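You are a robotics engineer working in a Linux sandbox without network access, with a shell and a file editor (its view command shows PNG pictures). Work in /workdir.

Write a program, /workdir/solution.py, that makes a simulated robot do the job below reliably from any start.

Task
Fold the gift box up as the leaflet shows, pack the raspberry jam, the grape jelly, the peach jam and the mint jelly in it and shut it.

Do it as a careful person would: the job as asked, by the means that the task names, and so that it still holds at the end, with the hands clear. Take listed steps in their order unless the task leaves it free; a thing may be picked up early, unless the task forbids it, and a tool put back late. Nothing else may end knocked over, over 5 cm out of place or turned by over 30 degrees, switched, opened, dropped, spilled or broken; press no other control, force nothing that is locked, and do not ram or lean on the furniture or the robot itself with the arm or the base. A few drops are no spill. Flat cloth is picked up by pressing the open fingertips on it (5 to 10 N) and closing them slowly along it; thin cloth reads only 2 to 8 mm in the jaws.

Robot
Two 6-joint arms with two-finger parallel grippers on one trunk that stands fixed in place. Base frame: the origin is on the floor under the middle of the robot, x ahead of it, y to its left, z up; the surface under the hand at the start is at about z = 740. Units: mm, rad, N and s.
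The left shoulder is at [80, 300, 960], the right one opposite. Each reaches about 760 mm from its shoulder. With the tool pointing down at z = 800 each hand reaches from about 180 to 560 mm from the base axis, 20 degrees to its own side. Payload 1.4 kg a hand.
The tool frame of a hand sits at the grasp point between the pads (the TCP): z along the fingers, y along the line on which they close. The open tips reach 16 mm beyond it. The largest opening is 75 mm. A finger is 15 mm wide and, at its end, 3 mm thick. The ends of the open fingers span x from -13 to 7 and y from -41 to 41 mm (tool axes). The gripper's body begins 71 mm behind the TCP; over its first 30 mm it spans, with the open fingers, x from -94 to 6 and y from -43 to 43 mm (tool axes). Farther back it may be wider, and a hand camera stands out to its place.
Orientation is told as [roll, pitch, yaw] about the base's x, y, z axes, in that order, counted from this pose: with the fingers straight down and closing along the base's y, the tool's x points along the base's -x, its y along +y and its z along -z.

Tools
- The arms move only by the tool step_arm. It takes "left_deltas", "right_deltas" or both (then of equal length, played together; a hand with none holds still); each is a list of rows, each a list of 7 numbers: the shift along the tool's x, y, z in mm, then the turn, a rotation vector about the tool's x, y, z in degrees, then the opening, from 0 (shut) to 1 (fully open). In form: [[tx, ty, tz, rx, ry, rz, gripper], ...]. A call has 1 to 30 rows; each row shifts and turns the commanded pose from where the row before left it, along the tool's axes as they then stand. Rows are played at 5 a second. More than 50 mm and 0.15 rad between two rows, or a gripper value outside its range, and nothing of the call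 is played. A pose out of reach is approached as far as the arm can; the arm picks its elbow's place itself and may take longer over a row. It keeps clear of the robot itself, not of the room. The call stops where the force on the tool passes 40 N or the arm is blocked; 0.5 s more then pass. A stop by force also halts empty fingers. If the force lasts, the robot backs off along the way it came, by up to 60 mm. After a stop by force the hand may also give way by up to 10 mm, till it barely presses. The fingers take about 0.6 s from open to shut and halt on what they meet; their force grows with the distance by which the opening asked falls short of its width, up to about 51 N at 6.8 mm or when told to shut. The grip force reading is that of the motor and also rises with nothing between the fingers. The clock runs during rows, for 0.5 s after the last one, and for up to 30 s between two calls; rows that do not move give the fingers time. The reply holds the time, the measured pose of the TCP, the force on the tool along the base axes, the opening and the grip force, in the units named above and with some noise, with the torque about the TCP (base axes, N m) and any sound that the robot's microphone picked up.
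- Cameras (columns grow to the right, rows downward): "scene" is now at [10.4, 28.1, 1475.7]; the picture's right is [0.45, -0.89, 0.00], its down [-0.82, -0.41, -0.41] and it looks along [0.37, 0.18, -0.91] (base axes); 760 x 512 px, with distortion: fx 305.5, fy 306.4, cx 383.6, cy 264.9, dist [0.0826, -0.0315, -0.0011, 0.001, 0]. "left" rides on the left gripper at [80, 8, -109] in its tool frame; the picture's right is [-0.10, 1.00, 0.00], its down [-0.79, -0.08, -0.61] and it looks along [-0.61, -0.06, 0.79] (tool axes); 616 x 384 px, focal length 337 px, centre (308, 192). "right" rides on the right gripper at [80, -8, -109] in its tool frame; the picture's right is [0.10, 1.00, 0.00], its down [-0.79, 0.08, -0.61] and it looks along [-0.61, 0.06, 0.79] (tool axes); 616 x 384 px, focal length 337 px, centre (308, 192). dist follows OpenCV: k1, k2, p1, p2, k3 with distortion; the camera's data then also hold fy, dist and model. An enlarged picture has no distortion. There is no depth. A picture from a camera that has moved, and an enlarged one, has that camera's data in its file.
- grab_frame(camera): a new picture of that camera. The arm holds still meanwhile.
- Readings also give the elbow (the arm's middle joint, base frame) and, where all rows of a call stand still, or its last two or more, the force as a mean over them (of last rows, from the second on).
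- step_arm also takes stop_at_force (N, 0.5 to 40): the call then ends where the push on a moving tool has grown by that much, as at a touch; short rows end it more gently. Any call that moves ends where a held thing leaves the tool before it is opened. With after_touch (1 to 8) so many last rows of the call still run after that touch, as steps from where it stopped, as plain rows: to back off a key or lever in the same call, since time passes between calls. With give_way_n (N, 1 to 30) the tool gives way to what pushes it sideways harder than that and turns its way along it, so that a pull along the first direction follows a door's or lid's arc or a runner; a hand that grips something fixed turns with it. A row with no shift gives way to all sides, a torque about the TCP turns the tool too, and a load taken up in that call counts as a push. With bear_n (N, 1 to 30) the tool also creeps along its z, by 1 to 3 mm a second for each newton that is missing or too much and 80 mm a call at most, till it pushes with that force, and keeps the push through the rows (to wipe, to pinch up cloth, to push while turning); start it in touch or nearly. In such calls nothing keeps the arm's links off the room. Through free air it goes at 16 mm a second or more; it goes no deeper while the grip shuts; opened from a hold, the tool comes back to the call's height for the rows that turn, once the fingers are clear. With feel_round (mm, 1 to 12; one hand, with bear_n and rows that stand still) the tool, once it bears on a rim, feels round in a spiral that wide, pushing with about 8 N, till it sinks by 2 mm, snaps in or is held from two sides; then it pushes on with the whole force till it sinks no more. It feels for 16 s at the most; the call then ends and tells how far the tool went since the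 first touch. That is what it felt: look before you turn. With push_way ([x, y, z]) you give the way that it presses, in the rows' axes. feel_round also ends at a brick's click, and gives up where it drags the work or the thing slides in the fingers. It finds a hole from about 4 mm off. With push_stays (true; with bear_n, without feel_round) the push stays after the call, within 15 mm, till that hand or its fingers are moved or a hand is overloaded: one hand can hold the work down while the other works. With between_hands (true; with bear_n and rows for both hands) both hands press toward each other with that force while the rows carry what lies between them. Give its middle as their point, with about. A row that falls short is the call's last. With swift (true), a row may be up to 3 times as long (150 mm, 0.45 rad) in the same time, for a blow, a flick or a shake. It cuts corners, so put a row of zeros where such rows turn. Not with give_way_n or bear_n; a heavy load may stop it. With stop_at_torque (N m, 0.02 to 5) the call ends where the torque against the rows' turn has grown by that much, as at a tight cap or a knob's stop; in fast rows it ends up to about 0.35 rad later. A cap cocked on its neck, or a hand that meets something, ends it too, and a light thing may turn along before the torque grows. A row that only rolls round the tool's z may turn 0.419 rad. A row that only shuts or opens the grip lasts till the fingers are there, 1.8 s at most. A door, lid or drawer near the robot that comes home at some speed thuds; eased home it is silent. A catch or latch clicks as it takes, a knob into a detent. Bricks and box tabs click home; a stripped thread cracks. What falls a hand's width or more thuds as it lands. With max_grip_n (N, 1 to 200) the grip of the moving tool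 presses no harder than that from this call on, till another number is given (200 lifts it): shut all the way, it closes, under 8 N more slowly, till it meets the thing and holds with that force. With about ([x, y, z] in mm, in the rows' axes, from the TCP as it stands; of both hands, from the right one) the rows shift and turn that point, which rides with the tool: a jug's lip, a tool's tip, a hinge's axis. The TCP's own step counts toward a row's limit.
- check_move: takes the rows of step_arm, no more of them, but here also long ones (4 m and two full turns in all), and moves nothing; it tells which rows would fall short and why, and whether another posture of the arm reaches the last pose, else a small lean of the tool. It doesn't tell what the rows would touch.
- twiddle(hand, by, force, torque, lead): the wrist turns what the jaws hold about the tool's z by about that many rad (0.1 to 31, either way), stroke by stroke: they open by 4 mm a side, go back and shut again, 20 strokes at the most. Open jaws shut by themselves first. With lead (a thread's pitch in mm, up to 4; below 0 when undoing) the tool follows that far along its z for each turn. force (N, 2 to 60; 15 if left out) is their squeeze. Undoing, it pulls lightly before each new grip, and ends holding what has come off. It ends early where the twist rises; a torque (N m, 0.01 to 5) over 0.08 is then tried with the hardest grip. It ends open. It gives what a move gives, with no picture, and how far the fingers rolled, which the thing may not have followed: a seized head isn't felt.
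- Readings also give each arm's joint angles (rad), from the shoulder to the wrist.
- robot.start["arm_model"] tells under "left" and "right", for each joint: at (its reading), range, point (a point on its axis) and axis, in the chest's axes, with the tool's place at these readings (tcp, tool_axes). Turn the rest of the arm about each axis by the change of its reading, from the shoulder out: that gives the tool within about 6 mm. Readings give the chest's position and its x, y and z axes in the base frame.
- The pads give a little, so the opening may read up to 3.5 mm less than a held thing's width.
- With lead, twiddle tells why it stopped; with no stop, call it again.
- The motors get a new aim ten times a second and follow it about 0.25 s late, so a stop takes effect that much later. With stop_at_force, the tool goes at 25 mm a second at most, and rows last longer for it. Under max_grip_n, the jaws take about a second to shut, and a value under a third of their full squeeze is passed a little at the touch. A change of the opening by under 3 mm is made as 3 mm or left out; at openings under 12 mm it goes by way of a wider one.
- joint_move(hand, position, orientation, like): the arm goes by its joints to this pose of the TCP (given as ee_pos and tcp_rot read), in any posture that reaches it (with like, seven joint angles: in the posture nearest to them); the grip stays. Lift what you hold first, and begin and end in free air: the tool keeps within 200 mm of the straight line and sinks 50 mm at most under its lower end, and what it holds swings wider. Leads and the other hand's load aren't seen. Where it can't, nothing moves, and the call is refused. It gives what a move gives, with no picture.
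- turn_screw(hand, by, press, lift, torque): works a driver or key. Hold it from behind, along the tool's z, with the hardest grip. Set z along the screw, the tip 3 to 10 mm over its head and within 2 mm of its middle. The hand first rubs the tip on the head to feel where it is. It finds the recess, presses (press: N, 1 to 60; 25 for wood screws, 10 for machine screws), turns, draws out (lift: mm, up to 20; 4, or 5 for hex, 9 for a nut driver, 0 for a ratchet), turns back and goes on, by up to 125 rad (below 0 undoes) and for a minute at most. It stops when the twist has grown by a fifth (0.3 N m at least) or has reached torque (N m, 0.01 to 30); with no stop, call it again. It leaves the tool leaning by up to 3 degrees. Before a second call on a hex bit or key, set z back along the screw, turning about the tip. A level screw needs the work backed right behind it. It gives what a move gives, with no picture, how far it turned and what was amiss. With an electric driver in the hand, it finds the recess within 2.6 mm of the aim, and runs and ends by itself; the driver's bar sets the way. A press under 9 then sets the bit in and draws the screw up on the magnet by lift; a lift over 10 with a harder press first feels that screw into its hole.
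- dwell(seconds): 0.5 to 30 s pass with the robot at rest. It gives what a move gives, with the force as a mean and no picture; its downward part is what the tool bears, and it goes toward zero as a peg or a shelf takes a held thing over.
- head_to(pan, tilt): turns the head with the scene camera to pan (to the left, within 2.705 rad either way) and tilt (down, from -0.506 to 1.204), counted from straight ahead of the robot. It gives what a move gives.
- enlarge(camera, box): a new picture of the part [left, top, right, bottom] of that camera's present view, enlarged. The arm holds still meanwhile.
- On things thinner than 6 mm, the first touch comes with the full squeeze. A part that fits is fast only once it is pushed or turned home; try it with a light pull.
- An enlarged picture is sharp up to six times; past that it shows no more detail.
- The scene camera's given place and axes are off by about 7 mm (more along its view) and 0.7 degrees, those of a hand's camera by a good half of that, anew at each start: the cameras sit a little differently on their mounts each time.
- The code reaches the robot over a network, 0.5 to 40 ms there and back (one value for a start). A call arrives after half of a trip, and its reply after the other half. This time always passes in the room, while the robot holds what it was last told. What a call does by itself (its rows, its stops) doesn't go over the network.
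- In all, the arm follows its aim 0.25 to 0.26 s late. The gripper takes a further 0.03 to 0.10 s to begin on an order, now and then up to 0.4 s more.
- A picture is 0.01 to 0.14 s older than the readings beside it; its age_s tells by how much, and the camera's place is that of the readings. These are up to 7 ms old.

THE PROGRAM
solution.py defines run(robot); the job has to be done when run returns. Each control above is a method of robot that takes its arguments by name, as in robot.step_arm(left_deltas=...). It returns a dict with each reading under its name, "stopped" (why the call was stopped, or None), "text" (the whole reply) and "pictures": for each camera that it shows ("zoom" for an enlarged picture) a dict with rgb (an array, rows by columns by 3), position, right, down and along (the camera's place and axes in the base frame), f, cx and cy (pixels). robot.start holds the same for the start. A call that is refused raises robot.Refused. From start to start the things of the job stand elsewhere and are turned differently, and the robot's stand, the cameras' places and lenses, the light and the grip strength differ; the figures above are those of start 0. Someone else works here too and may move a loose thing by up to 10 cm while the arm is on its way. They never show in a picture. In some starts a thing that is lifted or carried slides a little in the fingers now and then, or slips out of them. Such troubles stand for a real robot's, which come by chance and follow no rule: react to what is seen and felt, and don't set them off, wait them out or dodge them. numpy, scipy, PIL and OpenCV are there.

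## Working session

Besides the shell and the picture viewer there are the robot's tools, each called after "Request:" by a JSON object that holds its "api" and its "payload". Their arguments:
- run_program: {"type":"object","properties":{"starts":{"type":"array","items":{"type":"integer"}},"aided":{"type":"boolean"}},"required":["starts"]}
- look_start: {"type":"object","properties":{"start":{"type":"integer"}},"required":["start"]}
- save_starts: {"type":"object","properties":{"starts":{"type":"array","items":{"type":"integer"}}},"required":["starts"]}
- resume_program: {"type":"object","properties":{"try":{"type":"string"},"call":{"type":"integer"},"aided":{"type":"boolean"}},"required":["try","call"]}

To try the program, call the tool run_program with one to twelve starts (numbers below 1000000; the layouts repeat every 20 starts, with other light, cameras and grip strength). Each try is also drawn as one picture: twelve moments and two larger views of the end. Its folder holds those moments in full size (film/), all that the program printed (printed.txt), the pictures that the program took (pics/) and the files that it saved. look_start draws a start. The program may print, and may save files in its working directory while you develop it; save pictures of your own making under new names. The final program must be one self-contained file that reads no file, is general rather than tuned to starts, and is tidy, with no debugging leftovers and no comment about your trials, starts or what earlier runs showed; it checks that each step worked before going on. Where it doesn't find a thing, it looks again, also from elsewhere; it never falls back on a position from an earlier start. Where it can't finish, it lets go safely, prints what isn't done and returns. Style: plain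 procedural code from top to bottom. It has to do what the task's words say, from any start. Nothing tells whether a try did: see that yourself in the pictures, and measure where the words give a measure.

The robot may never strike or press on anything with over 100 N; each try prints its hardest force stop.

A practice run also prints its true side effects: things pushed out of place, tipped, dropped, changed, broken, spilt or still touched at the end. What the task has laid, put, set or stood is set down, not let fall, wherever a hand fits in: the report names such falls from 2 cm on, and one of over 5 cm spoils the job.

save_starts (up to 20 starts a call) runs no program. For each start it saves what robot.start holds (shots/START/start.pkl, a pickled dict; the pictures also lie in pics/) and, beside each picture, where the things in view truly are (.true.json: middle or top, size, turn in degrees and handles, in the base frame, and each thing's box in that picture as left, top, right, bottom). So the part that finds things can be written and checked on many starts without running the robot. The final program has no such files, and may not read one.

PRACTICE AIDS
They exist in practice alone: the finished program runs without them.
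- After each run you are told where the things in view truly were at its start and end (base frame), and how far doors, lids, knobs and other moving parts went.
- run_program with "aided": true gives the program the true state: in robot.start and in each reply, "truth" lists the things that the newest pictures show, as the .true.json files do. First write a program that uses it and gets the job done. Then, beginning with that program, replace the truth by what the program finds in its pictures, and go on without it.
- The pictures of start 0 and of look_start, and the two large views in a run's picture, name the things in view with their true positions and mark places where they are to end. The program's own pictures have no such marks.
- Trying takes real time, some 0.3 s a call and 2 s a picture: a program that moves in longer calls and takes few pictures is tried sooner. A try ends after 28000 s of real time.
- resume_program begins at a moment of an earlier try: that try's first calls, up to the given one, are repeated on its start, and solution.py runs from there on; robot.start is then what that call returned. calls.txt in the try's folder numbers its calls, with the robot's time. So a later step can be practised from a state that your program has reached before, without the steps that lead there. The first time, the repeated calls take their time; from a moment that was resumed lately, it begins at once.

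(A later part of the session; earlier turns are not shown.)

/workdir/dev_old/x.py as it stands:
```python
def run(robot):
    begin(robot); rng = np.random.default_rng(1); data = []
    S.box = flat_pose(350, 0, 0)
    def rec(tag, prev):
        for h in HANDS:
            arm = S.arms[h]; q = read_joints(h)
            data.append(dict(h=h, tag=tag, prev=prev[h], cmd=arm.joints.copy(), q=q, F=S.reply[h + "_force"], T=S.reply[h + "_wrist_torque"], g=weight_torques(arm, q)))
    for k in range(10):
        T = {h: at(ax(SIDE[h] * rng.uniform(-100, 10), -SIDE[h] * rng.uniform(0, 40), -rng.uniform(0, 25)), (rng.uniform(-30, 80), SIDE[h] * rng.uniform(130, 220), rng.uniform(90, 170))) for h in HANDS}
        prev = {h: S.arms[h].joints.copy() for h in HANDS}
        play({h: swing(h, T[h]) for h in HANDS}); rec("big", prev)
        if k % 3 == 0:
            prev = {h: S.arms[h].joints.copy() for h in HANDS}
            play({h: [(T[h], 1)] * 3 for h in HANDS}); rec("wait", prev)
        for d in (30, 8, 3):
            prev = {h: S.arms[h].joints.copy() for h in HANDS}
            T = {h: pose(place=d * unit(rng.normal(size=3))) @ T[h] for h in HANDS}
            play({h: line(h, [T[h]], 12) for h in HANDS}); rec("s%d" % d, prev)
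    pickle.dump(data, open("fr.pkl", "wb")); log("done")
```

```bash
cd /workdir; cat dev/c_1way.py dev/c_2jars.py
```

```text
# ---------------------------------------------------------------- ways through free air

# The hand as balls (x, y, z, radius in the tool's frame); a finger's y counts from its pad.
HAND_BALLS = np.array([[-20, 20, -72, 30], [-20, -20, -72, 30], [-68, 20, -72, 30], [-68, -20, -72, 30],
                       [-44, 0, -115, 34], [-44, 0, -160, 40], [80, 0, -120, 28], [30, 0, -126, 14]], float)
FINGER_BALLS = np.array([[0, 1, 10, 8], [-6, 3, -6, 13], [-14, 5, -24, 20], [-22, 9, -46, 26], [-62, 10, -52, 24]], float)
HAND_CORNERS = np.array([[x, side * y, z] for side in (1, -1) for x, y, z in (
    (0, 41, 16), (6, 63, -71), (-72, 63, -71), (84, 8, -109))], float)
PLATE_FRONT, PLATE_SIDE, PLATE_TOP = 162.0, 385.0, 864.0
SHOULDER_ROOM = 115.0
MARGIN = 22.0
DETOURS = [None, (0, 0), (50, 0), (0, 90), (110, 0), (50, 90), (180, 0), (110, 90), (0, 180), (110, 180)]


def arm_balls(hand, frame, gap, joints):
    """Middles and radii of balls that cover the hand, the wrist and the forearm."""
    tool, points, axes = chain(S.arms[hand], joints)
    finger = FINGER_BALLS + [0, gap / 2, 0, 0]
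    balls = np.vstack([HAND_BALLS, finger, finger * [1, -1, 1, 1]])
    limb = [points[4] - 40 * axes[4], points[4], *np.linspace(points[3], points[2], 6)]
    return (np.vstack([carry(frame, balls[:, :3]), carry(frame @ inverse(tool), limb)]),
            np.r_[balls[:, 3], 38, 40, [44] * 6])


def obstacles(but=None):
    """Points on the leaflet, on the box and on the jars that stand outside it, but for one."""
    points = [[0, 0, 0], S.leaflet]
    if S.box is not None:
        points.append(box_points())
    points += [circle(JAR_WIDTH / 2, 12) + [x, y, TABLE + z]
               for name, (x, y) in S.jars.items() if name != but for z in (20, JAR_HEIGHT)]
    return np.vstack(points)


def trunk_room(hand, joints):
    """How far the hand is from its own shoulder and from the plate that the arms stand on, as the robot itself reckons it."""
    tool, points, _ = chain(S.arms[hand], joints)
    corners = carry(tool, HAND_CORNERS)
    plate = np.max([corners[:, 0] - PLATE_FRONT, np.abs(corners[:, 1]) - PLATE_SIDE, corners[:, 2] - PLATE_TOP], axis=0)
    return min(plate.min(), np.linalg.norm(corners - points[1], axis=1).min() - SHOULDER_ROOM)


def ease(hand, joints):
    """How far (rad) the arm is from its limits, its elbow from straight or folded up, and its hand from the trunk."""
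    limits = S.arms[hand].limits
    return min(*(joints - limits[:, 0]), *(limits[:, 1] - joints), joints[2] - 0.35, 2.5 - joints[2],
               trunk_room(hand, joints) / 150)


def reach(hand, frame):
    """The joints for a pose, and their ease, which is negative where the arm can't get there."""
    joints, miss = joints_for(S.arms[hand], frame, S.arms[hand].zero * [0, 1, 1, 1, 1, 0])
    return joints, ease(hand, joints) - miss / 10


def detour(hand, target, way):
    """Poses to the target, a row apart: straight, or by way of points that lie higher and farther out."""
    arm = S.arms[hand]
    start, end = arm.aim[:3, 3], target[:3, 3]
    final = reach(hand, target)[0]
    shares = np.linspace(0, 1, 13)[:, None]
    axes = [true_pose(arm, joints)[:3, :3] for joints in arm.joints + shares * (final - arm.joints)]
    axes[0], axes[-1] = arm.aim[:3, :3], target[:3, :3]
    places = start + shares * (end - start)
    if way is not None:
        places = places + [0, SIDE[hand] * way[1], 0]
        places[:, 2] = max(start[2], end[2]) + way[0]
    fine = [arm.aim] + [pose(*pair) for pair in zip(axes, places)] + [target]
    lengths = np.cumsum([0] + [max(np.divide(apart(a, b), (42, 7.5))) + 1e-9 for a, b in zip(fine, fine[1:])])
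    marks = np.interp(np.linspace(0, lengths[-1], int(lengths[-1]) + 2)[1:-1], lengths, np.arange(len(fine)))
    return [between(fine[int(mark)], fine[int(mark) + 1], mark % 1) for mark in marks] + [target]


def swing(hand, target, gap, things):
    """Rows along the shortest of a few ways that keeps clear of the things, or else along the clearest."""
    arm, best = S.arms[hand], (np.inf, None)
    for way in DETOURS:
        frames, joints, cost = detour(hand, target, way), arm.joints, 0.0
        for frame in frames[:-1]:
            joints, miss = joints_for(arm, frame, joints)
            middles, radii = arm_balls(hand, frame, max(gap, arm.gap), joints)
            if arm.load:
                middles, radii = np.vstack([middles, carry(frame, TIP)]), np.r_[radii, 36]
            room = np.minimum(things.query(middles)[0], middles[:, 2] - TABLE) - radii
            cost += max(MARGIN - room.min(), 0) ** 2 + 20 * max(miss - 1, 0) + 2000 * max(-ease(hand, joints), 0)
        best = min(best, (cost + 8 * len(frames), frames), key=lambda pair: pair[0])
        if cost < 30:
            break
    if best[0] - 8 * len(best[1]) > 400: log("tight way", hand, best[0], len(best[1]))  # dev
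    return [(frame, gap, np.zeros(6)) for frame in best[1]]


def fly(targets, gap=None):
    """Take hands through free air to their targets {hand: pose}."""
    paths = {}
    for hand, target in targets.items():
        points = [obstacles()]
        if other(hand) not in targets:
            middles, radii = arm_balls(other(hand), tool_now(other(hand)), FULL_GAP, read_joints(other(hand)))
            points += [middles + radii[:, None] * way for way in np.vstack([np.eye(3), -np.eye(3)])]
        paths[hand] = swing(hand, target, S.arms[hand].gap if gap is None else gap, cKDTree(np.vstack(points)))
    play(paths)
    for hand in targets:
        if apart(S.arms[hand].sent, read_pose(hand))[0] > 4:
            take_stock(hand)
            go(hand, targets[hand])


def put_back(hand):
    """Lower the jar that a hand still holds onto the place where it was taken from."""
    here, grip = tool_now(hand, True), S.arms[hand].taken_from
    go(hand, here, to(raised(here, max(TABLE + 120 - here[2, 3], 0)), pace=12))
    fly({hand: raised(grip, 60)})
    go(hand, to(raised(grip, 6), pace=15), to(raised(grip, -2), pace=4))


def way_out(hand, here):
    """A pose back along the fingers or, where the arm can't get there, more upward."""
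    ways = [raised(backed(here, back), up) for back, up in ((70, 0), (45, 25), (20, 50), (0, 60))]
    return max(ways, key=lambda frame: min(reach(hand, frame)[1], 0))


def let_go():
    """Stand jars down, drop all pushes, open the hands a little, draw them back along their fingers and park them."""
    for hand, arm in S.arms.items():
        if arm.load and gap_now(hand) > 30:
            with suppress(Trouble):
                put_back(hand)
        arm.load = None
    low = {hand: tool_now(hand, True) for hand in HANDS if tool_now(hand)[2, 3] < TABLE + 205}
    for stage in range(3 if low else 0):
        stations = {hand: (to(here), to(gap=min(gap_now(hand) + 20, FULL_GAP)), to(way_out(hand, here), pace=12))[stage]
                    for hand, here in low.items()}
        with suppress(Trouble):
            play({hand: line(hand, [station, to()]) for hand, station in stations.items()},
                 **({"max_grip_n": 200} if stage == 2 else {}))
    for hand in HANDS:
        with suppress(Trouble):
            park(hand)


# ---------------------------------------------------------------- handling the jars

PACK_LEAN = 40
JAR_SQUEEZE = 25
# For each jar in turn: where along the box it is lowered in, and where it is then set down.
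SLOTS = [(58, 75), (8, 27), (-40, -18), (-71, -68)]
# What the blank and the hands need of the table (x from, x to, y from, y to) round the flat and the standing box.
FLAT_ROOM = [(-170, 285, -215, 215), (-85, 135, -305, 320), (125, 315, -305, 0)]
STANDING_ROOM = [(-200, 188, -300, 300), (-200, 116, -435, 435)]


def jar_grip(place, yaw, lean, height=29):
    """The pose that holds a jar at a place of the table, with the fingertips that high."""
    axes = tool_axes(0, 0, lean)
    return flat_pose(place[0], place[1], yaw) @ pose(axes, [lean / 10, 0, height] - axes @ TIP)


def nearer_hand(place):
    return "left" if place[1] > 0 else "right"


def grip_judge(hand, name):
    """A function that rates poses which hold a jar by the worst one's ease and room."""
    things = cKDTree(obstacles(but=name))

    def merit(grip):
        joints, margin = reach(hand, grip)
        middles, radii = arm_balls(hand, grip, FULL_GAP, joints)
        room = (things.query(middles)[0] - radii).min()
        return min(margin, reach(hand, raised(grip, 60))[1], room / 60, 0.4)

    return lambda grips: min(merit(grip) for grip in grips)


def easiest(hand, name, choices):
    """Of these sets of poses that hold a jar, the one with the most ease and room and the least turn."""
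    judge = grip_judge(hand, name)
    return max(choices, key=lambda grips: min(judge([grip]) - 0.001 * abs(yaw_of(grip @ pose(DOWN))) for grip in grips))


def sight_jar(hand, name):
    """Check a jar's place with the hand's camera. Returns how far it stands from where it was thought to be.

    From low down a lid's ring can be lost in glare, so right at that place its label alone will do, and a lid where
    another jar stands is that jar's.
    """
    before, picture = S.jars[name], hand_picture(hand)
    seen = spot_lids(picture, before, 150).get(name)
    if seen is None or by_a_jar(seen, 25, but=name):
        seen = next((tuple(place[:2]) for place in spot_discs(picture, before, 50) if np.linalg.norm(place[:2] - before) < 14), None)
    log("sight", name[0], v3(before), v3(seen) if seen else None)
    if seen is None:
        raise Trouble("the " + name + " isn't where it was")
    S.jars[name] = seen
    return np.subtract(seen, before)


def take_jar(hand, name, grip):
    go(hand, to(raised(grip, -2), pace=10))
    go(hand, to(gap=0), max_grip_n=JAR_SQUEEZE)
    st(hand, "jar")
    if not 36 < gap_now(hand) < 62:
        raise Trouble("the " + name + " isn't in the hand")
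    S.jars.pop(name, None)
    S.arms[hand].load, S.arms[hand].taken_from, S.missed = name, grip, None


def pick_jar(hand, name, leans, *goals):
    """Go to a standing jar, keeping it in sight, and take hold of it in a grip that also suits the goals. Returns the grip."""
    for _ in range(4):
        S.missed = S.jars[name]
        grip = easiest(hand, name, [[jar_grip(place, yaw, lean) for place in (S.jars[name], *goals)]
                                    for yaw in range(-90, 91, 15) for lean in leans])[0]
        fly({hand: raised(backed(grip, 30), 40)}, FULL_GAP)
        shift = sight_jar(hand, name)
        if np.linalg.norm(shift) > 15:
            continue
        grip = pose(place=[*shift, 0]) @ grip
        go(hand, to(raised(backed(grip, 15), 18), pace=15))
        try:
            shift = sight_jar(hand, name)
        except Trouble:
            go(hand, to(raised(backed(grip, 30), 40), pace=15))
            shift = sight_jar(hand, name)
        if np.linalg.norm(shift) < 6:
            grip = pose(place=[*shift, 0]) @ grip
            take_jar(hand, name, grip)
            return grip
        go(hand, raised(grip, 60))
    raise Trouble("the " + name + " doesn't stay in place")


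def release_jar(hand, gap):
    if gap_now(hand) < 30:
        raise Trouble("the " + S.arms[hand].load + " slipped out of the hand")
    S.arms[hand].load = None
    go(hand, to(gap=gap), to(), max_grip_n=200)


def set_down(hand, grip):
    """Lower the jar in a hand to the table, let go of it and rise."""
    name = S.arms[hand].load
    go(hand, to(raised(grip, 6), pace=15), to(raised(grip, -2), pace=4))
    release_jar(hand, FULL_GAP)
    S.jars[name] = tuple(carry(grip, TIP)[:2])
    go(hand, to(raised(grip, 30), pace=12), raised(grip, 70))


def in_the_way(places, flat_goal):
    """Which of these places the blank or the hands will need."""
    points = np.c_[places, np.full(len(places), TABLE)]
    needed = np.zeros(len(points), bool)
    for frame, zones in ((flat_goal, FLAT_ROOM), (standing_goal(), STANDING_ROOM)):
        x, y, _ = carry(inverse(frame), points).T
        for x0, x1, y0, y1 in zones:
            needed |= (x0 < x) & (x < x1) & (y0 < y) & (y < y1)
    blank = np.vstack([panel.grid for panel in PANELS.values()])
    swept = np.vstack([carry(between(S.box, flat_goal, share), blank) for share in np.linspace(0, 1, 12)])
    return needed | (cKDTree(swept).query(points)[0] < JAR_WIDTH / 2 + 14)


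def free_place(hand, name, start, flat_goal, handy=600):
    """The nearest place of bare table where this jar is out of the way, and whether it can go there at table height.

    If it can be, it is no farther from the shoulder than is handy.
    """
    others = np.array([place for each, place in S.jars.items() if each != name] + [(0, 0)])
    places = np.array([(x, SIDE[hand] * y) for x in range(300, 621, 10) for y in range(220, 521, 10)], float)
    rings = np.c_[places, np.full(len(places), TABLE)][:, None] + np.vstack([circle(20, 8), circle(42, 16)])
    bare = sample(redness(S.wide), project(S.wide, S.wide["at"], rings)) < -0.04
    usable = (bare | (np.linalg.norm(rings[..., :2] - start, axis=2) < 65)).all(1)
    for shift in circle(12, 6):
        usable &= ~in_the_way(places + shift[:2], flat_goal)
    usable &= cKDTree(others).query(places)[0] > 90
    usable &= cKDTree(np.vstack([S.leaflet, [0, 0, 0]])[:, :2]).query(places)[0] > 80
    ways = start + np.linspace(0.15, 1, 18)[:, None, None] * (places - start)
    clear = cKDTree(others).query(ways)[0].min(0) > 62
    costs = np.linalg.norm(places - start, axis=1) + 150 * ~clear + 0.6 * np.abs(places[:, 0] - 500)
    costs += 4 * np.maximum(np.linalg.norm(places - S.arms[hand].points[0, :2], axis=1) - handy, 0)
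    if not usable.any():
        raise Trouble("there is no room to stand the " + name + " aside")
    best = np.where(usable, costs, np.inf).argmin()
    return tuple(places[best]), clear[best]


def jars_in_the_way(flat_goal):
    names = sorted(S.jars, key=lambda name: -np.hypot(S.jars[name][0] - 300, S.jars[name][1]))
    return [name for name in names if in_the_way([S.jars[name]], flat_goal)[0]]


def stand_aside(name, flat_goal):
    place, hand = S.jars[name], nearer_hand(S.jars[name])
    park(other(hand))
    goal, clear = free_place(hand, name, place, flat_goal)
    log("aside", name[0], v3(S.jars[name]), v3(goal), clear)
    grip = pick_jar(hand, name, (0, 20, 40), goal)
    middle = carry(grip, TIP)
    there = pose(place=[*(goal - middle[:2]), 0]) @ grip
    height = 10 if clear and np.linalg.norm(middle[:2] - place) < 20 else 58
    go(hand, to(raised(grip, height), pace=15), to(raised(there, height), pace=20))
    set_down(hand, there)


def stand_up(flat_goal):
    """Give a fallen jar a quarter turn toward upright. If no slanting grip gets at it, it is only laid down so that one will."""
    name, hand = missing_jars()[0], nearer_hand(S.lying)
    S.jars[name] = S.lying[:2]
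    lean = np.interp(np.linalg.norm(S.lying[:2] - S.arms[hand].points[0, :2]), [430, 560], [0, 40])
    over = easiest(hand, name, [[jar_grip(S.lying, yaw, lean, 55)] for yaw in range(-90, 91, 30)])[0]
    fly({hand: raised(over, 50)}, FULL_GAP)
    del S.jars[name]
    picture = hand_picture(hand)
    seen = spot_lying(picture, S.lying[:2], 70)
    log("seen", v3(S.lying), seen and v3(seen))
    if seen is None or name in spot_lids(picture, S.lying[:2], 70):
        raise Trouble("the " + name + " doesn't lie there")
    *place, heading, dip = seen
    S.jars[name] = tuple(place)
    goal, judge = free_place(hand, name, place, flat_goal, 430)[0], grip_judge(hand, name)

    def slanting(spot, headings):
        """Grips at a lid that points these ways, each with the lean in which it points a quarter turn higher."""
        return [(jar_grip(spot, each + flip, lean, 17), end)
                for each in headings for flip, lean, end in ((180, 50, -40), (0, -40, 50))]

    choices = [[grip, jar_grip(goal, yaw, end, 17)] for grip, end in slanting(place, range(0, 360, 30) if dip else [heading])
               if judge([grip]) > 0.08 for yaw in range(-150, 151, 15)]
    choices = [grips for grips in choices if dip or judge(grips) > 0.08]
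    log("stand up", v3(goal), len(choices))
    if not choices:
        best = sorted(range(0, 360, 15), key=lambda each: max(judge([grip]) for grip, _ in slanting(goal, [each])))[-10:]
        choices = [[jar_grip(place, heading + flip, lean, 16), jar_grip(goal, each + flip, lean, 16)]
                   for lean in (0, 20, 40) for flip in (0, 180) for each in best]
    grip, there = easiest(hand, name, choices)
    fly({hand: raised(backed(grip, 30), 40)})
    go(hand, to(raised(backed(grip, 15), 25), pace=15))
    take_jar(hand, name, grip)
    go(hand, to(raised(grip, 45), pace=15))
    fly({hand: raised(there, 45)})
    set_down(hand, there)


def pack_jar(name):
    lower, y = SLOTS[len(S.packed)]
    hand, axes = nearer_hand(S.jars[name]), tool_axes(0, 0, PACK_LEAN)
    grip = pick_jar(hand, name, [PACK_LEAN])
    go(hand, to(raised(grip, 60), pace=20))
    fly({hand: at(axes, (-30, lower, 112))})
    go(hand, at(axes, (-6, lower, 108)), at(axes, (6, lower, 76)), to(at(axes, (12, lower, 37)), pace=12))
    S.packed.append(name)
    go(hand, to(at(axes, (12, y, 36)), pace=8), to(at(axes, (12, y, 30)), pace=4))
    st(hand, "set")
    release_jar(hand, 47)
    go(hand, to(at(axes, (6, y, 60)), pace=12), at(axes, (-20, y, 100)))


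def look_inside():
    """A picture of the open box, and where along and across it there are the lids of upright jars."""
    picture = scene_picture(carry(S.box, [[x, y, 45] for x in (-70, 70) for y in (-150, 150)]))
    discs = spot_discs(picture, S.box[:2, 3], 125, TABLE + CARD + JAR_HEIGHT)
    return picture, [carry(inverse(S.box), disc)[:2] for disc in discs if in_box(disc[:2])]


def check_packed():
    """The jar that went in last counts as packed only if it stands upright and leaves room for the next one and the flaps."""
    if S.packed:
        slot, lids = SLOTS[len(S.packed) - 1][1], look_inside()[1]
        log("packed", [name[0] for name in S.packed], [v3(lid) for lid in lids])
        if not any(x > -10 and -12 < y - slot < 26 for x, y in lids):
            S.packed.pop()


def spot_astray():
    """Where in the box there is a jar beside the packed ones, and up to which y there is room for a finger beside it."""
    picture, lids = look_inside()
    lids = sorted(lids, key=lambda lid: -lid[1])
    last = lids[:len(S.packed)][-1][1] if S.packed and lids else 135
    points = np.array([(x, y, 34) for x in range(-26, 35, 2) for y in np.arange(-108, last - 28, 2)]).reshape(-1, 3)
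    red, blue = tints_of(colours_at(picture, carry(S.box, points))).T
    points = points[(red < 0.05) | (red > 0.42) | (blue > -0.2), :2]
    near = np.abs(points[:, None, 1] - points[:, 1]) < 22
    log("astray", near.sum(1).max(initial=0), [v3(lid) for lid in lids])
    if len(lids) > len(S.packed):
        x, y = lids[-1]
    elif near.sum(1).max(initial=0) >= 60:
        x, y = np.percentile(points[near[near.sum(1).argmax()]], [4, 96], axis=0).mean(0)
    else:
        raise Trouble("a jar isn't to be seen")
    return np.clip(x, -17, 17), y, (y + last) / 2 - 1.5 if S.packed else 108


def take_out(name):
    """Lift a jar that isn't in its slot out of the box, however it lies, and put it on the table.

    The fingers go down in front of it, where the gap to the next jar is wider.
    """
    x, y, room = spot_astray()
    left, right = min(y + 33, room), max(y - 33, -108)
    hand, lean, y = nearer_hand((x, y)), np.interp(x, [-17, 12], [15, 40]), (left + right) / 2
    axes, start = tool_axes(0, 0, lean), carry(S.box, [x, y, 0])[:2]
    goal = free_place(hand, name, start, S.box, 430)[0]
    there = easiest(hand, name, [[jar_grip(goal, yaw, lean, 20)] for yaw in range(-90, 91, 15)])[0]
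    over, grip = at(axes, (x / 2 - 8, y, 104)), at(axes, (x + lean / 10, y, 20 + CARD))
    log("take out", v3([x, y, left, right]))
    fly({hand: over}, left - right)
    go(hand, to(at(axes, (x - lean / 2, y, 58)), pace=15), to(at(axes, (x - lean / 2, y, 40)), pace=6), to(grip, pace=6))
    st(hand, "astray")
    take_jar(hand, name, grip)
    go(hand, to(at(axes, (x / 2 + 3, y, 60)), pace=10), to(over, pace=15))
    fly({hand: raised(there, 50)})
    set_down(hand, there)
```

```bash
cd /workdir; cat dev/c_3fold.py
```

```text
# ---------------------------------------------------------------- folding the walls

def standing_goal():
    """Where the box is to stand once it has walls: between the arms, by their own reckoning."""
    spot = pose(DOWN, [400, 0, TABLE + 50])
    x, y, _ = 2 * spot[:3, 3] - np.mean([chain(S.arms[hand], reach(hand, spot)[0])[0][:3, 3] for hand in HANDS], axis=0)
    return flat_pose(x, y, 0)


def pad_end(finger, gap, x=0.0):
    """The end of the pad of the finger on the tool's +y (1) or -y (-1) side."""
    return np.array([x, finger * gap / 2, TIP_Z])


def round_crease(name, angle, reach, off, y):
    """A point so far from the front or back wall's crease and so far off its outer face, with the wall at that angle."""
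    way = np.sign(PANELS[name].point[0])
    return carry(panel_frames({name: angle})[name], [way * (41.5 + reach), y, -off])


def follow(hand, stations, most=20.0, pace=12.0):
    """Push through stations, asking at each for as much more as the hand trails, till the force has grown by the most."""
    before = felt(hand)
    for station in stations:
        station.bias = trail(hand)
        go(hand, station, pace=pace)
        st(hand, " f", station.point)
        if np.linalg.norm(felt(other(hand))) > 30: st(other(hand), " holder")  # dev
        if np.linalg.norm(felt(hand) - before) > most:
            log("FOLLOW ENDED")
            return


def press_down(hand, frame, force, gap=FULL_GAP):
    """From above, set the fingertips on the card and press it to the table, making up for what the force falls short."""
    go(hand, to(raised(frame, 7), gap), to(raised(frame, -2), pace=4), to(frame, push=[0, 0, -0.7 * force]))
    st(hand, "touch")
    go(hand, to(frame, push=[0, 0, np.clip(felt(hand)[2], 0.3 * force, force) - 1.7 * force]))
    st(hand, "press")


def lift_off(hand, height=90):
    here = tool_now(hand, True)
    go(hand, here, to(raised(here, 15), pace=10), raised(here, height))


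def room_astride(box):
    """How far from the trunk the hands are when they stand astride the flat front wall of a blank that lies there."""
    move = box @ inverse(S.box)
    return min(trunk_room(hand, reach(hand, move @ astride(hand, -2, FULL_GAP).frame)[0]) for hand in HANDS)


def flat_goal():
    """Where the blank is to be folded: straight ahead, clear of the trunk and, if there is room, of the leaflet."""
    nearest = 320 - room_astride(flat_pose(320, 0, 0))
    foot = S.leaflet[np.abs(S.leaflet[:, 1]) < 100, 0].min(initial=1000)
    return flat_pose(np.clip(foot - 253, nearest + 14, nearest + 30), standing_goal()[1, 3], 0)


def drag_blank(goal):
    """Press the blank with the fingertips of both hands and slide it. They go a fifth farther, since they slip on it."""
    move = between(S.box, goal, 1.2) @ inverse(S.box)

    def drag_grip(hand):
        side = SIDE[hand]
        grips = [at(tool_axes(-25 * side), (x, y * side, CARD)) for x, y in ((20, 140), (75, 125), (-5, 175), (-5, 232))]
        return max(grips, key=lambda grip: min(0.25, *(reach(hand, raised(frame, height))[1]
                                                       for height in (0, 55) for frame in (grip, move @ grip))))

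    grips = {hand: drag_grip(hand) for hand in HANDS}
    fly({hand: raised(grips[hand], 50) for hand in HANDS}, 30)
    both(lambda hand: [raised(grips[hand], 7), to(raised(grips[hand], -2), pace=4), to(grips[hand], push=[0, 0, -7])])
    for hand in HANDS: st(hand, "drag")  # dev
    ends = {hand: move @ grips[hand] for hand in HANDS}
    both(lambda hand: [to(ends[hand], push=[0, 0, -7])], pace=12)
    for _ in range(3):
        both(lambda hand: [to(raised(ends[hand], tool_now(hand)[2, 3] - ends[hand][2, 3]), bias=trail(hand))])
    S.box = goal
    for hand in HANDS: st(hand, "dragged")  # dev
    here = {hand: tool_now(hand, True) for hand in HANDS}
    both(lambda hand: [here[hand], to(raised(here[hand], 15), pace=8), raised(here[hand], 60)])


PRISE_TILT = 38


def astride(hand, tilt, gap, x=-36.0, z=CARD, force=0, share=1.0, asked=None, lean=14):
    """A station with one fingertip on the floor just behind the front crease and the other toward the wall's edge."""
    side = SIDE[hand]
    frame = at(rot_y(tilt) @ tool_axes(-90 * side, -lean * side), (x, 110 * side, z), pad_end(side, gap, 6))
    return to(frame, gap if asked is None else asked, [0, 0, -force], pad_end(side * share, gap, 6))


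def gap_over_wall(angle, tilt, x):
    """The gap at which the outer finger of a hand astride the front wall holds it at that angle."""
    point = round_crease("front", angle, 64.7, 0, 0) - [x, 0, CARD]
    return -point @ rot_y(tilt)[:, 0]


def prise_front_wall():
    """Both hands pinch the front wall from its edge to the floor and tilt, which lifts the edge."""
    both(lambda hand: [astride(hand, -2, FULL_GAP, z=12), astride(hand, -2, FULL_GAP, z=8)], max_grip_n=200)
    both(lambda hand: [astride(hand, -2, FULL_GAP, z=0)], pace=4)
    both(lambda hand: [astride(hand, -2, FULL_GAP, force=18, share=0.4)])
    width = gap_over_wall(S.angles.get("front", 0), -2, -36)
    both(lambda hand: [astride(hand, -2, width, force=18, share=0.4, asked=0)], max_grip_n=12)
    held = {hand: gap_now(hand) for hand in HANDS}
    for hand in HANDS: st(hand, "grip", pad_end(SIDE[hand], held[hand], 6))  # dev
    if min(held.values()) < 30:
        raise Trouble("a finger missed the front wall's edge")
    for tilt, squeeze in ((8, 3.2), (16, 3.2), (28, 6.3), (PRISE_TILT, 6.3)):
        for hand in HANDS:
            S.arms[hand].gap = held[hand] - squeeze
        both(lambda hand: [astride(hand, tilt, held[hand] - squeeze + 3, -36 - 0.3 * (squeeze - 3), force=18,
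                                   asked=held[hand] - squeeze)], 12, 4, max_grip_n=200)
        st("left", "tilt %d" % tilt, pad_end(1, gap_now("left"), 6))


def leave_edge(hand):
    """Stations that ease the push before the fingers open, since that drives the lower one into the floor."""
    arm = S.arms[hand]
    return [to(bias=0.3 * arm.bias), to(bias=0.3 * arm.bias), astride(hand, PRISE_TILT, 65, -38, force=6, asked=FULL_GAP),
            astride(hand, PRISE_TILT, FULL_GAP, z=8)]


def wall_station(hand, angle, tilt, force=14):
    """A hand astride the front wall holds it at that angle."""
    return astride(hand, tilt, gap_over_wall(angle, tilt, -31), -31, force=force, lean=14 + 0.36 * tilt)


def overbend_front_wall():
    """Turn the wall well past upright, since it springs back; as far as the arms go and the hands don't jam."""
    steps = []
    for step in ((85, 8), (100, 16), (115, 28), (128, 38), (138, 46)):
        if steps and min(reach(hand, wall_station(hand, *step).frame)[1] for hand in HANDS) < 0.03:
            break
        steps.append(step)
        both(lambda hand: [wall_station(hand, *step)], 12, 4)
        for hand in HANDS: st(hand, "over", pad_end(SIDE[hand], gap_now(hand), 6))  # dev
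        if len(steps) > 3 and max(np.linalg.norm(felt(hand)[:2]) for hand in HANDS) > 12:
            break
    both(lambda hand: [wall_station(hand, *steps[-1], 4)])
    wait(3.5)
    both(lambda hand: [wall_station(hand, *step, 4) for step in steps[-2:0:-1]]
         + [astride(hand, 4, 34, -30, 7), astride(hand, 0, 45, -28, 14), astride(hand, 0, 45, -28, 90)], 20, 5)


def fold_front_wall():
    """Prise the front wall up. Once it starts from high enough, take it astride hand over hand and fold it."""
    angle = S.angles.get("front", 0)
    fly({hand: astride(hand, -2, FULL_GAP, z=60).frame for hand in HANDS}, FULL_GAP)
    snap("astride", (60, 60), (-60, 0))
    if angle < 52:
        prise_front_wall()
    if angle < 17:
        wait(2)
        both(lambda hand: leave_edge(hand) + [astride(hand, 15, FULL_GAP, z=70)])
        S.angles["front"] = angle + 18
        return
    for hand, end, tilt in (("right", 68, 15), ("left", 75, 0)):
        if angle < 52:
            go(hand, *leave_edge(hand))
        go(hand, astride(hand, 0, FULL_GAP, z=8), astride(hand, 0, FULL_GAP, -31, force=14))
        go(hand, *[wall_station(hand, end * share, tilt * (2 * share - 1)) for share in (0.5, 0.75, 1)], max_grip_n=200)
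        st(hand, "deep", pad_end(SIDE[hand], gap_now(hand), 6))
    overbend_front_wall()
    S.angles["front"] = 77


def front_grip(hand, y, lean=0, tilt=0):
    """The pose that holds the standing front wall by its faces, the fingers along it but for the tilt."""
    angle = S.angles["front"]
    axes = rot_y(angle - 90 + tilt) @ tool_axes(-90 * SIDE[hand], -lean * SIDE[hand])
    return at(axes, round_crease("front", angle, 30, -CARD / 2, y), (0, 0, 0))


def take_hold(hand, grip):
    fly({hand: backed(grip, 75)}, 30)
    go(hand, to(grip, pace=15), to(gap=0), max_grip_n=200)
    st(hand, "grip")
    return grip


def tipped(grip, hand, tilt):
    """The grip with the box tipped about that hand's end, which lifts the other end."""
    edge = np.array([0, 150 * SIDE[hand], 0])
    return S.box @ pose(place=edge) @ pose(rot_x(-tilt * SIDE[hand])) @ pose(place=-edge) @ inverse(S.box) @ grip


def leave_front_wall(hand, grip):
    go(hand, to(grip, pace=8), to(gap=30), backed(grip, 70), max_grip_n=200)


def hold_floor(hand, y):
    axes = tool_axes(0, 0, 28)
    fly({hand: at(axes, (-5, y, 90))}, FULL_GAP)
    press_down(hand, at(axes, (10, y, CARD)), 14)


def back_station(angle, lean, y):
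    """The shut fingertips behind the tuck flap, with back wall, lid and flap raised as one."""
    lean_x, length = np.interp(angle, [75, 130], [15, -15]), np.interp(angle, [100, 135], [165, 135])
    return to(at(tool_axes(0, lean, lean_x), round_crease("back", angle, length, 2, y)))


# The fingertips' way round the back wall's crease: the wall's angle, their lean toward the middle, and their y.
BACK_PATH = [(12, 68, -82), (22, 80, -80), (35, 82, -74), (45, 82, -72), (60, 80, -70), (74, 75, -68), (90, 62, -56),
             (105, 52, -42), (120, 50, -28), (132, 50, -20), (142, 50, -20), (142, 50, -20)]


def start_back_wall(hand, holder):
    """The holder tips the blank so that the other hand gets under it. That one raises it a first time and stays behind it.

    The slanting fingers wedge the blank aside, so its place is moved along.
    """
    axes = tool_axes(0, 52, 26)
    fly({hand: at(axes, (205, -135, 60))}, 0)
    grip = take_hold(holder, front_grip(holder, 50))
    go(holder, to(tipped(grip, holder, 8), pace=6))
    go(hand, at(axes, (207, -130, 5)), to(at(axes, (207, -82, 4)), pace=10))
    st(hand, "under")
    leave_front_wall(holder, grip)
    S.box = S.box @ pose(rot_z(1), (0, 4, 0))
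    hold_floor(holder, -10)
    follow(hand, [back_station(*step) for step in BACK_PATH[:5] + [(70, 77, -72)]], pace=15)
    snap("up")
    S.box = S.box @ pose(rot_z(3), (0, 8, 0))
    go(hand, back_station(50, 82, -72), back_station(30, 82, -72))
    lift_off(holder)
    S.angles["back"] = 35


def fold_back_wall():
    """Turn the back wall well past upright, with the blank held down by its side flap, out of the lid's way."""
    hand, holder = "right", "left"
    flat = S.angles.get("back", 0) < 10
    if flat:
        start_back_wall(hand, holder)
    hold = at(tool_axes(0, -15), (10, 238, CARD))
    fly({holder: raised(hold, 90)}, 0)
    go(holder, to(raised(hold, 7), pace=25 if flat else 8))
    press_down(holder, hold, 26, 0)
    behind = 35 if flat else np.clip(S.angles["back"] - 10, 8, 40)
    if not flat:
        lean = np.interp(behind, [12, 22], [68, 80])
        fly({hand: back_station(behind, lean, -170).frame}, 0)
        go(hand, back_station(behind, lean, -80))
    follow(hand, [back_station(*step) for step in BACK_PATH if step[0] > behind], pace=15)
    snap("over")
    wait(4)
    go(hand, *[back_station(*step) for step in ((125, 50, -28), (105, 52, -45), (85, 60, -60), (64, 60, -80), (64, 60, -200))],
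       pace=18)
    lift_off(holder)
    S.angles["back"] = 78


def slide_box(goal):
    """Slide the box by its front wall: near the middle and with straight fingers, if a hand can get there."""
    move = goal @ inverse(S.box)
    grips = [(hand, front_grip(hand, y * SIDE[hand], 0, tilt))
             for tilt in (0, 15, 30) for y in (30, 85) for hand in (HANDS if S.box[1, 3] > 0 else HANDS[::-1])]
    hand, grip = max(grips, key=lambda pair: min(0.06, *(reach(pair[0], frame)[1]
                                                         for frame in (backed(pair[1], 75), pair[1], move @ pair[1]))))
    take_hold(hand, grip)
    go(hand, to(move @ grip, pace=15))
    S.box = goal
    leave_front_wall(hand, move @ grip)


# The fingertips' way round an ear's crease: the ear's angle, lean toward the middle, lean toward the lid, distance off
# the card, and any turn that keeps the fingers' broad backs off the ear's edge.
EAR_PATHS = {
    "front": [(-25, 44, 8, 8, 40), (0, 42, 9, 5, 25), (30, 40, 10, 6, 10), (60, 40, 10, 5), (90, 42, 10, 2), (115, 45, 10, 3),
              (135, 45, 10, 5), (150, 45, 10, 5), (150, 45, 10, 5)],
    "back": [(-25, 52, 5, 6), (0, 52, 5, 6), (30, 50, 10, 6), (60, 48, 25, 4), (90, 45, 35, 2), (115, 42, 35, 2),
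             (135, 40, 35, 2), (150, 40, 35, 2), (150, 40, 35, 2)]}


def ear_station(hand, wall, angle, lean_y, lean_x, off, yaw=0):
    side, name = SIDE[hand], hand + " " + wall + " ear"
    frame = panel_frames({**S.angles, name: angle})[name]
    spot = carry(frame, [np.sign(PANELS[wall].point[0]) * 63.5, side * 148, -off])
    return to(at(tool_axes(side * yaw, -side * lean_y, lean_x), spot), 0)


def open_ears(hand):
    return [wall for wall in ("front", "back") if S.angles.get(hand + " " + wall + " ear", 0) < 60]


def fold_ears(hand):
    hold_floor(other(hand), 0)
    for wall in open_ears(hand):
        stations = [ear_station(hand, wall, *step) for step in EAR_PATHS[wall]]
        fly({hand: backed(stations[0].frame, 100)}, 0)
        go(hand, stations[0])
        snap("ear", (70, 70), (0, 120 * SIDE[hand]))
        follow(hand, stations[1:])
        wait(3)
        go(hand, *[station.frame for station in stations[-3:2:-1]], pace=15)
        go(hand, backed(stations[3].frame, 130))
        S.angles[hand + " " + wall + " ear"] = 85
    lift_off(other(hand))


# The inner fingertip's way over a side wall: x, y, z, lean toward the middle, lean toward the lid, gap. It begins
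# either under the flat flap or round one that was rolled before.
ROLL_FLAT = [(0, 236, 30, 52, 10, 0), (0, 220, 67, 60, 10, 0), (0, 192, 96, 62, 15, 0), (0, 155, 115, 58, 20, 0),
             (0, 122, 119, 50, 30, 66), (10, 92, 111, 38, 35, 68)]
ROLL_AGAIN = [(0, 160, 84, 50, 25, 72), (0, 138, 90, 50, 25, 72), (5, 114, 97, 48, 30, 72), (10, 86, 97, 38, 35, 70)]
ROLL_DOWN = [(12, 74, 92, 28, 35, 68), (12, 68, 70, 18, 35, 64), (12, 70, 55, 15, 35, 59), (12, 75, 41, 12, 35, 53),
             (12, 84, 27, 8, 35, 43), (12, 93, 18, 3, 35, 33)]


def roll_station(hand, x, y, z, lean_y, lean_x, gap):
    side = SIDE[hand]
    point = pad_end(-side, gap)
    return to(at(tool_axes(0, -side * lean_y, lean_x), (x, side * y, z), point), gap, point=point)


def pinch_side_wall(hand):
    """Pinch the rolled wall and draw its inner half down till the tab clicks into the slot in the floor.

    The fingers stop just short of the three layers of card, so that the outer one can slide.
    """
    def pinch(z, force):
        return to(roll_station(hand, 8, 114, z, 0, 35, 10).frame, 3 * CARD + 0.5, [0, 0, -force])

    go(hand, roll_station(hand, 10, 98, 32, 0, 35, 26), roll_station(hand, 8, 106, 36, 0, 35, 18))
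    go(hand, pinch(38, 0), to(), to(), max_grip_n=200)
    for step in ((34, 8), (32, 15), (29, 20), (25, 22), (21, 24), (17, 25)):
        go(hand, pinch(*step))
        tab(hand, "drag")  # dev
        if "click" in S.heard or felt(hand)[2] > 30:
            break
    go(hand, tool_now(hand, True), to(gap=30))
    go(hand, backed(S.arms[hand].aim, 90))


def press_rim(hand):
    """Press on top of a rolled wall, which sends its tab all the way home."""
    spot = at(tool_axes(-90 * SIDE[hand]), (0, 117 * SIDE[hand], 68))
    fly({hand: raised(spot, 45)}, 24)
    go(hand, raised(spot, 9), to(spot, pace=4))
    for force in (14, 21):
        go(hand, to(spot, push=[0, 0, -force]))
        tab(hand, "rim")  # dev
        if "click" in S.heard:
            break
    lift_off(hand, 50)


def roll_side(hand):
    """The other hand holds the box by its front wall; this one raises the side flap and rolls it over the ears.

    To let this hand under a flap that lies flat, the other one tips the box.
    """
    side, holder = SIDE[hand], other(hand)
    flat = S.angles.get(hand + " outer", 0) < 30
    axes = tool_axes(0, -side * 52, 10)
    if flat:
        fly({hand: at(axes, (0, side * 285, 60))}, 0)
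    else:
        fly({hand: roll_station(hand, 0, 200, 130, 50, 25, 72).frame}, 72)
    grip = take_hold(holder, front_grip(holder, -side * 54, 20))
    if flat:
        go(holder, to(tipped(grip, holder, 6), pace=6))
        go(hand, at(axes, (0, side * 280, 5)), to(at(axes, (0, side * 240, 4)), pace=10))
        snap("under", (60, 90), (0, side * 160))
        go(holder, to(grip, pace=6))
    grip = S.box @ panel_frames({"front": 90 - S.angles["front"]})["front"] @ inverse(S.box) @ grip
    go(holder, to(grip, pace=6), to(grip, push=[0, 0, -6], point=(0, 0, 0)))
    st(holder, "hold")
    S.heard, S.pressed = "", False
    follow(hand, [roll_station(hand, *step) for step in (ROLL_FLAT if flat else ROLL_AGAIN) + ROLL_DOWN], most=30)
    pinch_side_wall(hand)
    leave_front_wall(holder, grip)
    S.angles.update({"front": 90, hand + " outer": 90, hand + " top": 83, hand + " inner": 97})


def lock_back_wall():
    """Push the back wall upright, which takes its ears all the way into the side walls."""
    hand, holder = "right", "left"
    grip = take_hold(holder, front_grip(holder, 30, 20))
    go(holder, to(grip, push=[0, 0, -6], point=(0, 0, 0)))
    behind = S.angles["back"] - 14
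    fly({hand: back_station(behind, 60, -200).frame}, 0)
    go(hand, back_station(behind, 60, -80))
    snap("behind", (50, 50), (40, 0))
    follow(hand, [back_station(angle, 60, -60) for angle in (70, 78, 84, 88) if angle > behind])
    go(hand, back_station(78, 60, -60), back_station(70, 60, -80), back_station(70, 60, -200))
    leave_front_wall(holder, grip)
    S.angles["back"] = 90
```

```bash
cd /workdir; cat dev/c_5lid.py dev/c_7main.py; cat dev/x.py; cat dev/final.py
```

```text
# ---------------------------------------------------------------- the lid

def flap_station(axes, name, angle, spot, lid=0, slack=0):
    """The front fingertip on a spot of one of the lid's flaps, and the other finger behind the lid."""
    frames = panel_frames({"back": 90, "lid": lid, name: angle})
    tip = carry(frames[name], [*spot, 0])
    depth = carry(inverse(frames["lid"]), tip)[2] / abs(frames["lid"][:3, 2] @ axes[:, 1])
    gap = min(depth + slack, FULL_GAP)
    point = pad_end(-np.sign(axes[0, 1]), gap, 3)
    return to(at(axes, tip, point), gap, point=point)


def tuck_station(hand, tuck, slack, reach, lid, tilt=0):
    side = SIDE[hand]
    axes = rot_y(-tilt) @ tool_axes(-90 * side, -30 * side)
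    return flap_station(axes, "tuck", tuck, (185.8 + reach, 10 * side), lid, slack)


def wing_station(hand, wing, slack):
    side = SIDE[hand]
    return flap_station(tool_axes(-90 * side, -62 * side), hand + " wing", wing, (149, side * 154), 0, slack)


def tuck_grip(hand, y, lean, tuck=0, lid=0, pitch=None, gap=CARD):
    """The pose that has the back fingertip on the tuck flap, with the fingers along the flap unless a pitch is given."""
    side = SIDE[hand]
    spot = carry(panel_frames({"back": 90, "lid": lid, "tuck": tuck})["tuck"], [185.8 + 39, y * side, 0])
    axes = rot_y(-(lid + tuck if pitch is None else pitch)) @ tool_axes(-90 * side, -lean * side)
    return at(axes, spot, pad_end(side, gap))


def hold_tuck(hand, y, lean):
    """Pinch the upright tuck flap and press the box to the table by it."""
    grip = tuck_grip(hand, y, lean)
    fly({hand: backed(grip, 40)}, 60)
    go(hand, to(grip, pace=15), to(gap=0), max_grip_n=200)
    if gap_now(hand) < 0.8:
        raise Trouble("the fingers missed the tuck flap")
    go(hand, to(grip, push=[0, 0, -10]))
    st(hand, "tuck held")


def fold_wing(hand):
    """With the box held by the other hand, sweep a wing forward and squeeze it toward the lid."""
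    holder = other(hand)
    hold_tuck(holder, 20, 28)
    first = wing_station(hand, -40, FULL_GAP).frame
    fly({hand: backed(first, 45)}, FULL_GAP)
    go(hand, first)
    snap("wing", (60, 70), (20, 120 * SIDE[hand]))
    steps = [(angle, FULL_GAP) for angle in (-10, 15, 40, 68, 95)] + [(118, 20), (125, 2), (140, 0), (150, 0), (157, 0)]
    follow(hand, [wing_station(hand, *step) for step in steps])
    wait(3)
    last = wing_station(hand, 85, FULL_GAP)
    go(hand, wing_station(hand, 135, 0), wing_station(hand, 115, 15), last, pace=15)
    go(hand, backed(last.frame, 50))
    S.angles[hand + " wing"] = 92
    grip = tool_now(holder, True)
    go(holder, grip, to(gap=50), backed(grip, 45))


def fold_tuck():
    """Bend the tuck flap forward in a pinch, and then on with the back fingertip."""
    hand, y, lean = "left", -55, 40

    def station(tuck, pitch, gap, push=None):
        return to(tuck_grip(hand, y, lean, tuck, 3, pitch, gap), gap, push, pad_end(SIDE[hand], gap))

    hold_tuck(hand, y, lean)
    snap("tuck", (60, 60), (20, 60))
    for tuck in (20, 40, 58, 72):
        go(hand, to(tuck_grip(hand, y, lean, tuck, 3), push=[1.5, 0, -8]), pace=12)
        st(hand, "rot")
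    for step in ((76, 74, 13), (86, 70, 18), (96, 66, 24), (106, 64, 30), (116, 64, 36)):
        go(hand, station(*step, [2.5, 0, -8]), pace=8)
        st(hand, "on", pad_end(SIDE[hand], step[2]))
    wait(2)
    go(hand, station(95, 64, 36), station(75, 64, 36), station(58, 60, 36), pace=12)
    go(hand, backed(station(58, 60, 36).frame, 45))
    S.angles["tuck"] = 60


def look_at_tuck():
    """Once bent, the tuck flap hardly shows in the box's outline, so its cut edge tells how it stands."""
    picture = look("tuck")
    dashes = cv2.GaussianBlur(box_clues(picture)[1], (0, 0), 2)
    edge = [[245, y, CARD / 2] for y in range(-84, 85, 2)]

    def shown(tuck):
        frame = S.box @ panel_frames({**S.angles, "tuck": tuck})["tuck"]
        return sample(dashes, project(picture, picture["at"], carry(frame, edge))).mean()

    S.angles["tuck"] = max(range(-10, 126), key=shown)
    log("tuck by edge", S.angles["tuck"], "%.2f" % shown(S.angles["tuck"]))


def lid_station(hand, lid, tilt, gap, force):
    """The back fingertip on the lid."""
    side = SIDE[hand]
    point = pad_end(side, gap, 3)
    spot = carry(panel_frames({"back": 90, "lid": lid})["lid"], [106.2 + 58, 10 * side, 0])
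    return to(at(rot_y(-tilt) @ tool_axes(-90 * side, -30 * side), spot, point), gap, [-0.15 * force, 0, -force], point)


def lead_tuck_in(hand):
    """Squeeze the tuck flap toward the lid and bring both down, so that the flap goes in behind the front wall."""
    start = max(S.angles.get("lid", 0), 2)
    first = tuck_station(hand, S.angles["tuck"] - 10, FULL_GAP, 46, start, 0.55 * start)
    fly({hand: backed(first.frame, 40)}, FULL_GAP)
    go(hand, first)
    snap("lid", (60, 60), (0, -80))
    follow(hand, [tuck_station(hand, *step, start + 2, 0.55 * start)
                  for step in ((75, FULL_GAP, 46), (98, FULL_GAP, 44), (114, 12, 41), (120, 0, 38 - start / 6))], most=30)
    follow(hand, [tuck_station(hand, 120, 0, 38 - lid / 6, lid, 0.55 * lid) for lid in (12, 16, 22, 30, 38, 45, 51, 57, 62)
                  if lid > start + 4], most=30)


def shut_lid():
    hand, lid = "left", S.angles.get("lid", 0)
    if lid < 52:
        lead_tuck_in(hand)
        steps = [(67, 24, 30, 6), (73, 11, 31, 7), (79, 0, 33, 8)]
    else:
        first = lid_station(hand, lid - 10, -8, 38, 0).frame
        fly({hand: raised(first, 40)}, 38)
        go(hand, first)
        steps = [(angle, -8, 38, 8) for angle in (67, 73, 79) if angle > lid]
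    for step in steps + [(85, -8, 38, 10), (90, -10, 40, 14)]:
        go(hand, lid_station(hand, *step), pace=8)
        st(hand, "home", pad_end(SIDE[hand], step[2], 3))
    wait(8)
    lift_off(hand)
    S.angles.update(lid=90, tuck=90)


def look_at_lid():
    """From above, a lid that is ajar looks much like a shut one, so a hand's camera looks from the side too."""
    expected = {name: S.angles.get(name, 0) for name in ("lid", "tuck")}
    look(*expected)
    fly({"left": at(tool_axes(-90, -25), (10, 250, 55))}, FULL_GAP)
    S.angles.update(expected)
    picture = hand_picture("left")
    guess = (S.box, dict(S.angles))  # dev
    seen = fit_box(picture, tuple(expected))[1]
    S.angles.update({name: seen[name] for name in expected})
    log_look(picture, guess, tuple(expected))  # dev
    park("left")


# ---------------------------------------------------------------- the job

def achieve(what, done, action, check, tries=3):
    """Act and look at the result till it is as it should be."""
    for attempt in range(tries + 1):
        if done():
            return
        if attempt == tries:
            raise Trouble("couldn't " + what)
        log("=====", what, attempt)
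        try:
            action()
            park(*HANDS)
        except Trouble as reason:
            log("TROUBLE", str(reason)[:120])
            let_go()
        check()
        save_state(what.replace(" ", "_") + str(attempt))


def placed(goal, distance, angle):
    return max(apart(S.box, goal) / np.array([distance, angle])) < 1


def within(name, low, high):
    return low < S.angles.get(name, 0) < high


def centre_box(distance=13, angle=4):
    goal = standing_goal()
    achieve("slide the box into reach", lambda: placed(goal, distance, angle), lambda: slide_box(goal), look)


def make_room():
    calibrate(VIEWS[:5])
    goal = flat_goal()

    def clear_table():
        if S.lying:
            stand_up(goal)
        else:
            for name in jars_in_the_way(goal):
                stand_aside(name, goal)

    find_jars()
    achieve("stand the jars aside", lambda: not (S.lying or jars_in_the_way(goal)), clear_table, find_jars, 7)
    find_blank()
    achieve("slide the blank into reach", lambda: placed(goal, 18, 4.5) and room_astride(S.box) > 6,
            lambda: drag_blank(goal), find_blank, 4)
    calibrate(VIEWS)
    save_state("cal")


def raise_walls():
    achieve("raise the front wall", lambda: within("front", 62, 105), fold_front_wall, lambda: look("front"), 9)
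    goal = flat_goal()
    achieve("slide the blank straight", lambda: placed(goal, 18, 4), lambda: slide_box(goal), look)
    achieve("raise the back wall", lambda: within("back", 62, 105), fold_back_wall, lambda: look("back"))


def turn_ears_in():
    for hand in HANDS[::-1]:
        centre_box()
        achieve("turn the " + hand + " ears in", lambda: not open_ears(hand), lambda: fold_ears(hand),
                lambda: look(hand + " front ear", hand + " back ear"))


def lock_side(hand):
    parts = [hand + " outer", hand + " top", hand + " inner"]

    def stands():
        return within(parts[0], 80, 100)

    def clicked():
        return stands() and "click" in S.heard

    def roll_and_press():
        if not clicked():
            centre_box()
            roll_side(hand)
            look(*parts)
        if stands():
            press_rim(hand)
            S.pressed = True

    S.heard, S.pressed = "", False
    achieve("lock the " + hand + " side wall", lambda: clicked() and S.pressed, roll_and_press, lambda: look(*parts), 5)


def roll_sides():
    for hand in HANDS[::-1]:
        lock_side(hand)
    S.locked = dict.fromkeys(["front"] + [hand + part for hand in HANDS for part in (" front ear", " outer")], 90)
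    centre_box()
    achieve("set the back wall upright", lambda: within("back", 85, 95), lock_back_wall, lambda: look("back"))
    S.locked.update(dict.fromkeys(["back", "left back ear", "right back ear"], 90))


def pack_jars():
    def pack_next():
        name = next(name for name in FLAVOURS if name not in S.packed)
        if S.lying:
            stand_up(S.box)
        elif name in S.jars:
            centre_box()
            pack_jar(name)
        else:
            take_out(name)

    def check():
        look()
        check_packed()
        find_jars()

    find_jars()
    achieve("pack all the jars", lambda: len(S.packed) == len(FLAVOURS), pack_next, check, 20)


def bend_flaps():
    for hand in HANDS:
        centre_box()
        achieve("bend the " + hand + " wing", lambda: within(hand + " wing", 82, 110), lambda: fold_wing(hand),
                lambda: look(hand + " wing"))
    centre_box()
    achieve("bend the tuck flap", lambda: within("tuck", 28, 130), fold_tuck, look_at_tuck)


def shut_box():
    centre_box(25, 8)
    achieve("shut the lid", lambda: within("lid", 87, 140) and within("tuck", 78, 130), shut_lid, look_at_lid, 5)


STEPS = [("find the box and the jars", survey), ("make room to work", make_room), ("raise the front and back walls", raise_walls),
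         ("turn the ears in", turn_ears_in), ("roll the side walls over", roll_sides), ("pack the jars", pack_jars),
         ("bend the lid's flaps", bend_flaps), ("shut the lid", shut_box)]


def work_through(steps):
    for index, (_, step) in enumerate(steps):
        try:
            step()
        except (Trouble, S.robot.Refused) as reason:
            let_go()
            print("Stopped:", reason)
            print("Not done:", "; ".join(name for name, _ in steps[index:]))
            return
    print("The box is folded, packed and shut.")
def run(robot):
    begin(Counted(robot))
    work_through(STEPS)
import ast, glob, re, symtable, builtins
src = "".join(open(f).read() for f in ["/workdir/dev/a_core.py"] + sorted(glob.glob("/workdir/dev/b_*.py")) + sorted(glob.glob("/workdir/dev/c_*.py")))
DEV = {"st", "log", "snap", "save_state", "tr", "tab", "log_look"}
lines = src.split("\n"); drop = {i for i, l in enumerate(lines) if l.endswith("# dev")}
for n in ast.walk(ast.parse(src)):
    if isinstance(n, ast.Expr) and isinstance(n.value, ast.Call) and getattr(n.value.func, "id", "") in DEV:
        if lines[n.lineno - 1][:n.col_offset].strip() and n.lineno - 1 not in drop: print("INLINE", lines[n.lineno - 1])
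        drop |= set(range(n.lineno - 1, n.end_lineno))
out = "\n".join(l for i, l in enumerate(lines) if i not in drop)
head = '''def work_through(steps):
    for index, (_, step) in enumerate(steps):
'''
assert head in out
out = out.replace(head, '''def run(robot):
    begin(robot)
    for index, (_, step) in enumerate(STEPS):
''').replace("in steps[index:]))", "in STEPS[index:]))")
out = re.sub(r"\n{4,}", "\n\n\n", out).rstrip("\n") + "\n"
open("/workdir/solution.py", "w").write(out)
tree = ast.parse(out)
loads = {n.id for n in ast.walk(tree) if isinstance(n, ast.Name) and isinstance(n.ctx, ast.Load)}
top = symtable.symtable(out, "s", "exec")
defined = {s.get_name() for s in top.get_symbols() if s.is_assigned() or s.is_imported()}
print("unused globals", sorted(defined - loads - {"run"}))
def undefined(t):
    return {s.get_name() for s in t.get_symbols() if s.is_global() and s.is_referenced()} | set().union(*[undefined(c) for c in t.get_children()])
print("undefined", sorted(undefined(top) - defined - set(dir(builtins))))
for f in ast.walk(tree):
    if isinstance(f, ast.FunctionDef):
        st_ = {n.id for n in ast.walk(f) if isinstance(n, ast.Name) and isinstance(n.ctx, ast.Store)} | {a.arg for a in f.args.args}
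        ld = {n.id for n in ast.walk(f) if isinstance(n, ast.Name) and isinstance(n.ctx, ast.Load)}
        if st_ - ld - {"_"}: print("unused in", f.name, st_ - ld - {"_"})
print(len(out.split("\n")), "lines; longest", max(map(len, out.split("\n"))), "; over 130:", sum(len(l) > 130 for l in out.split("\n")))
```

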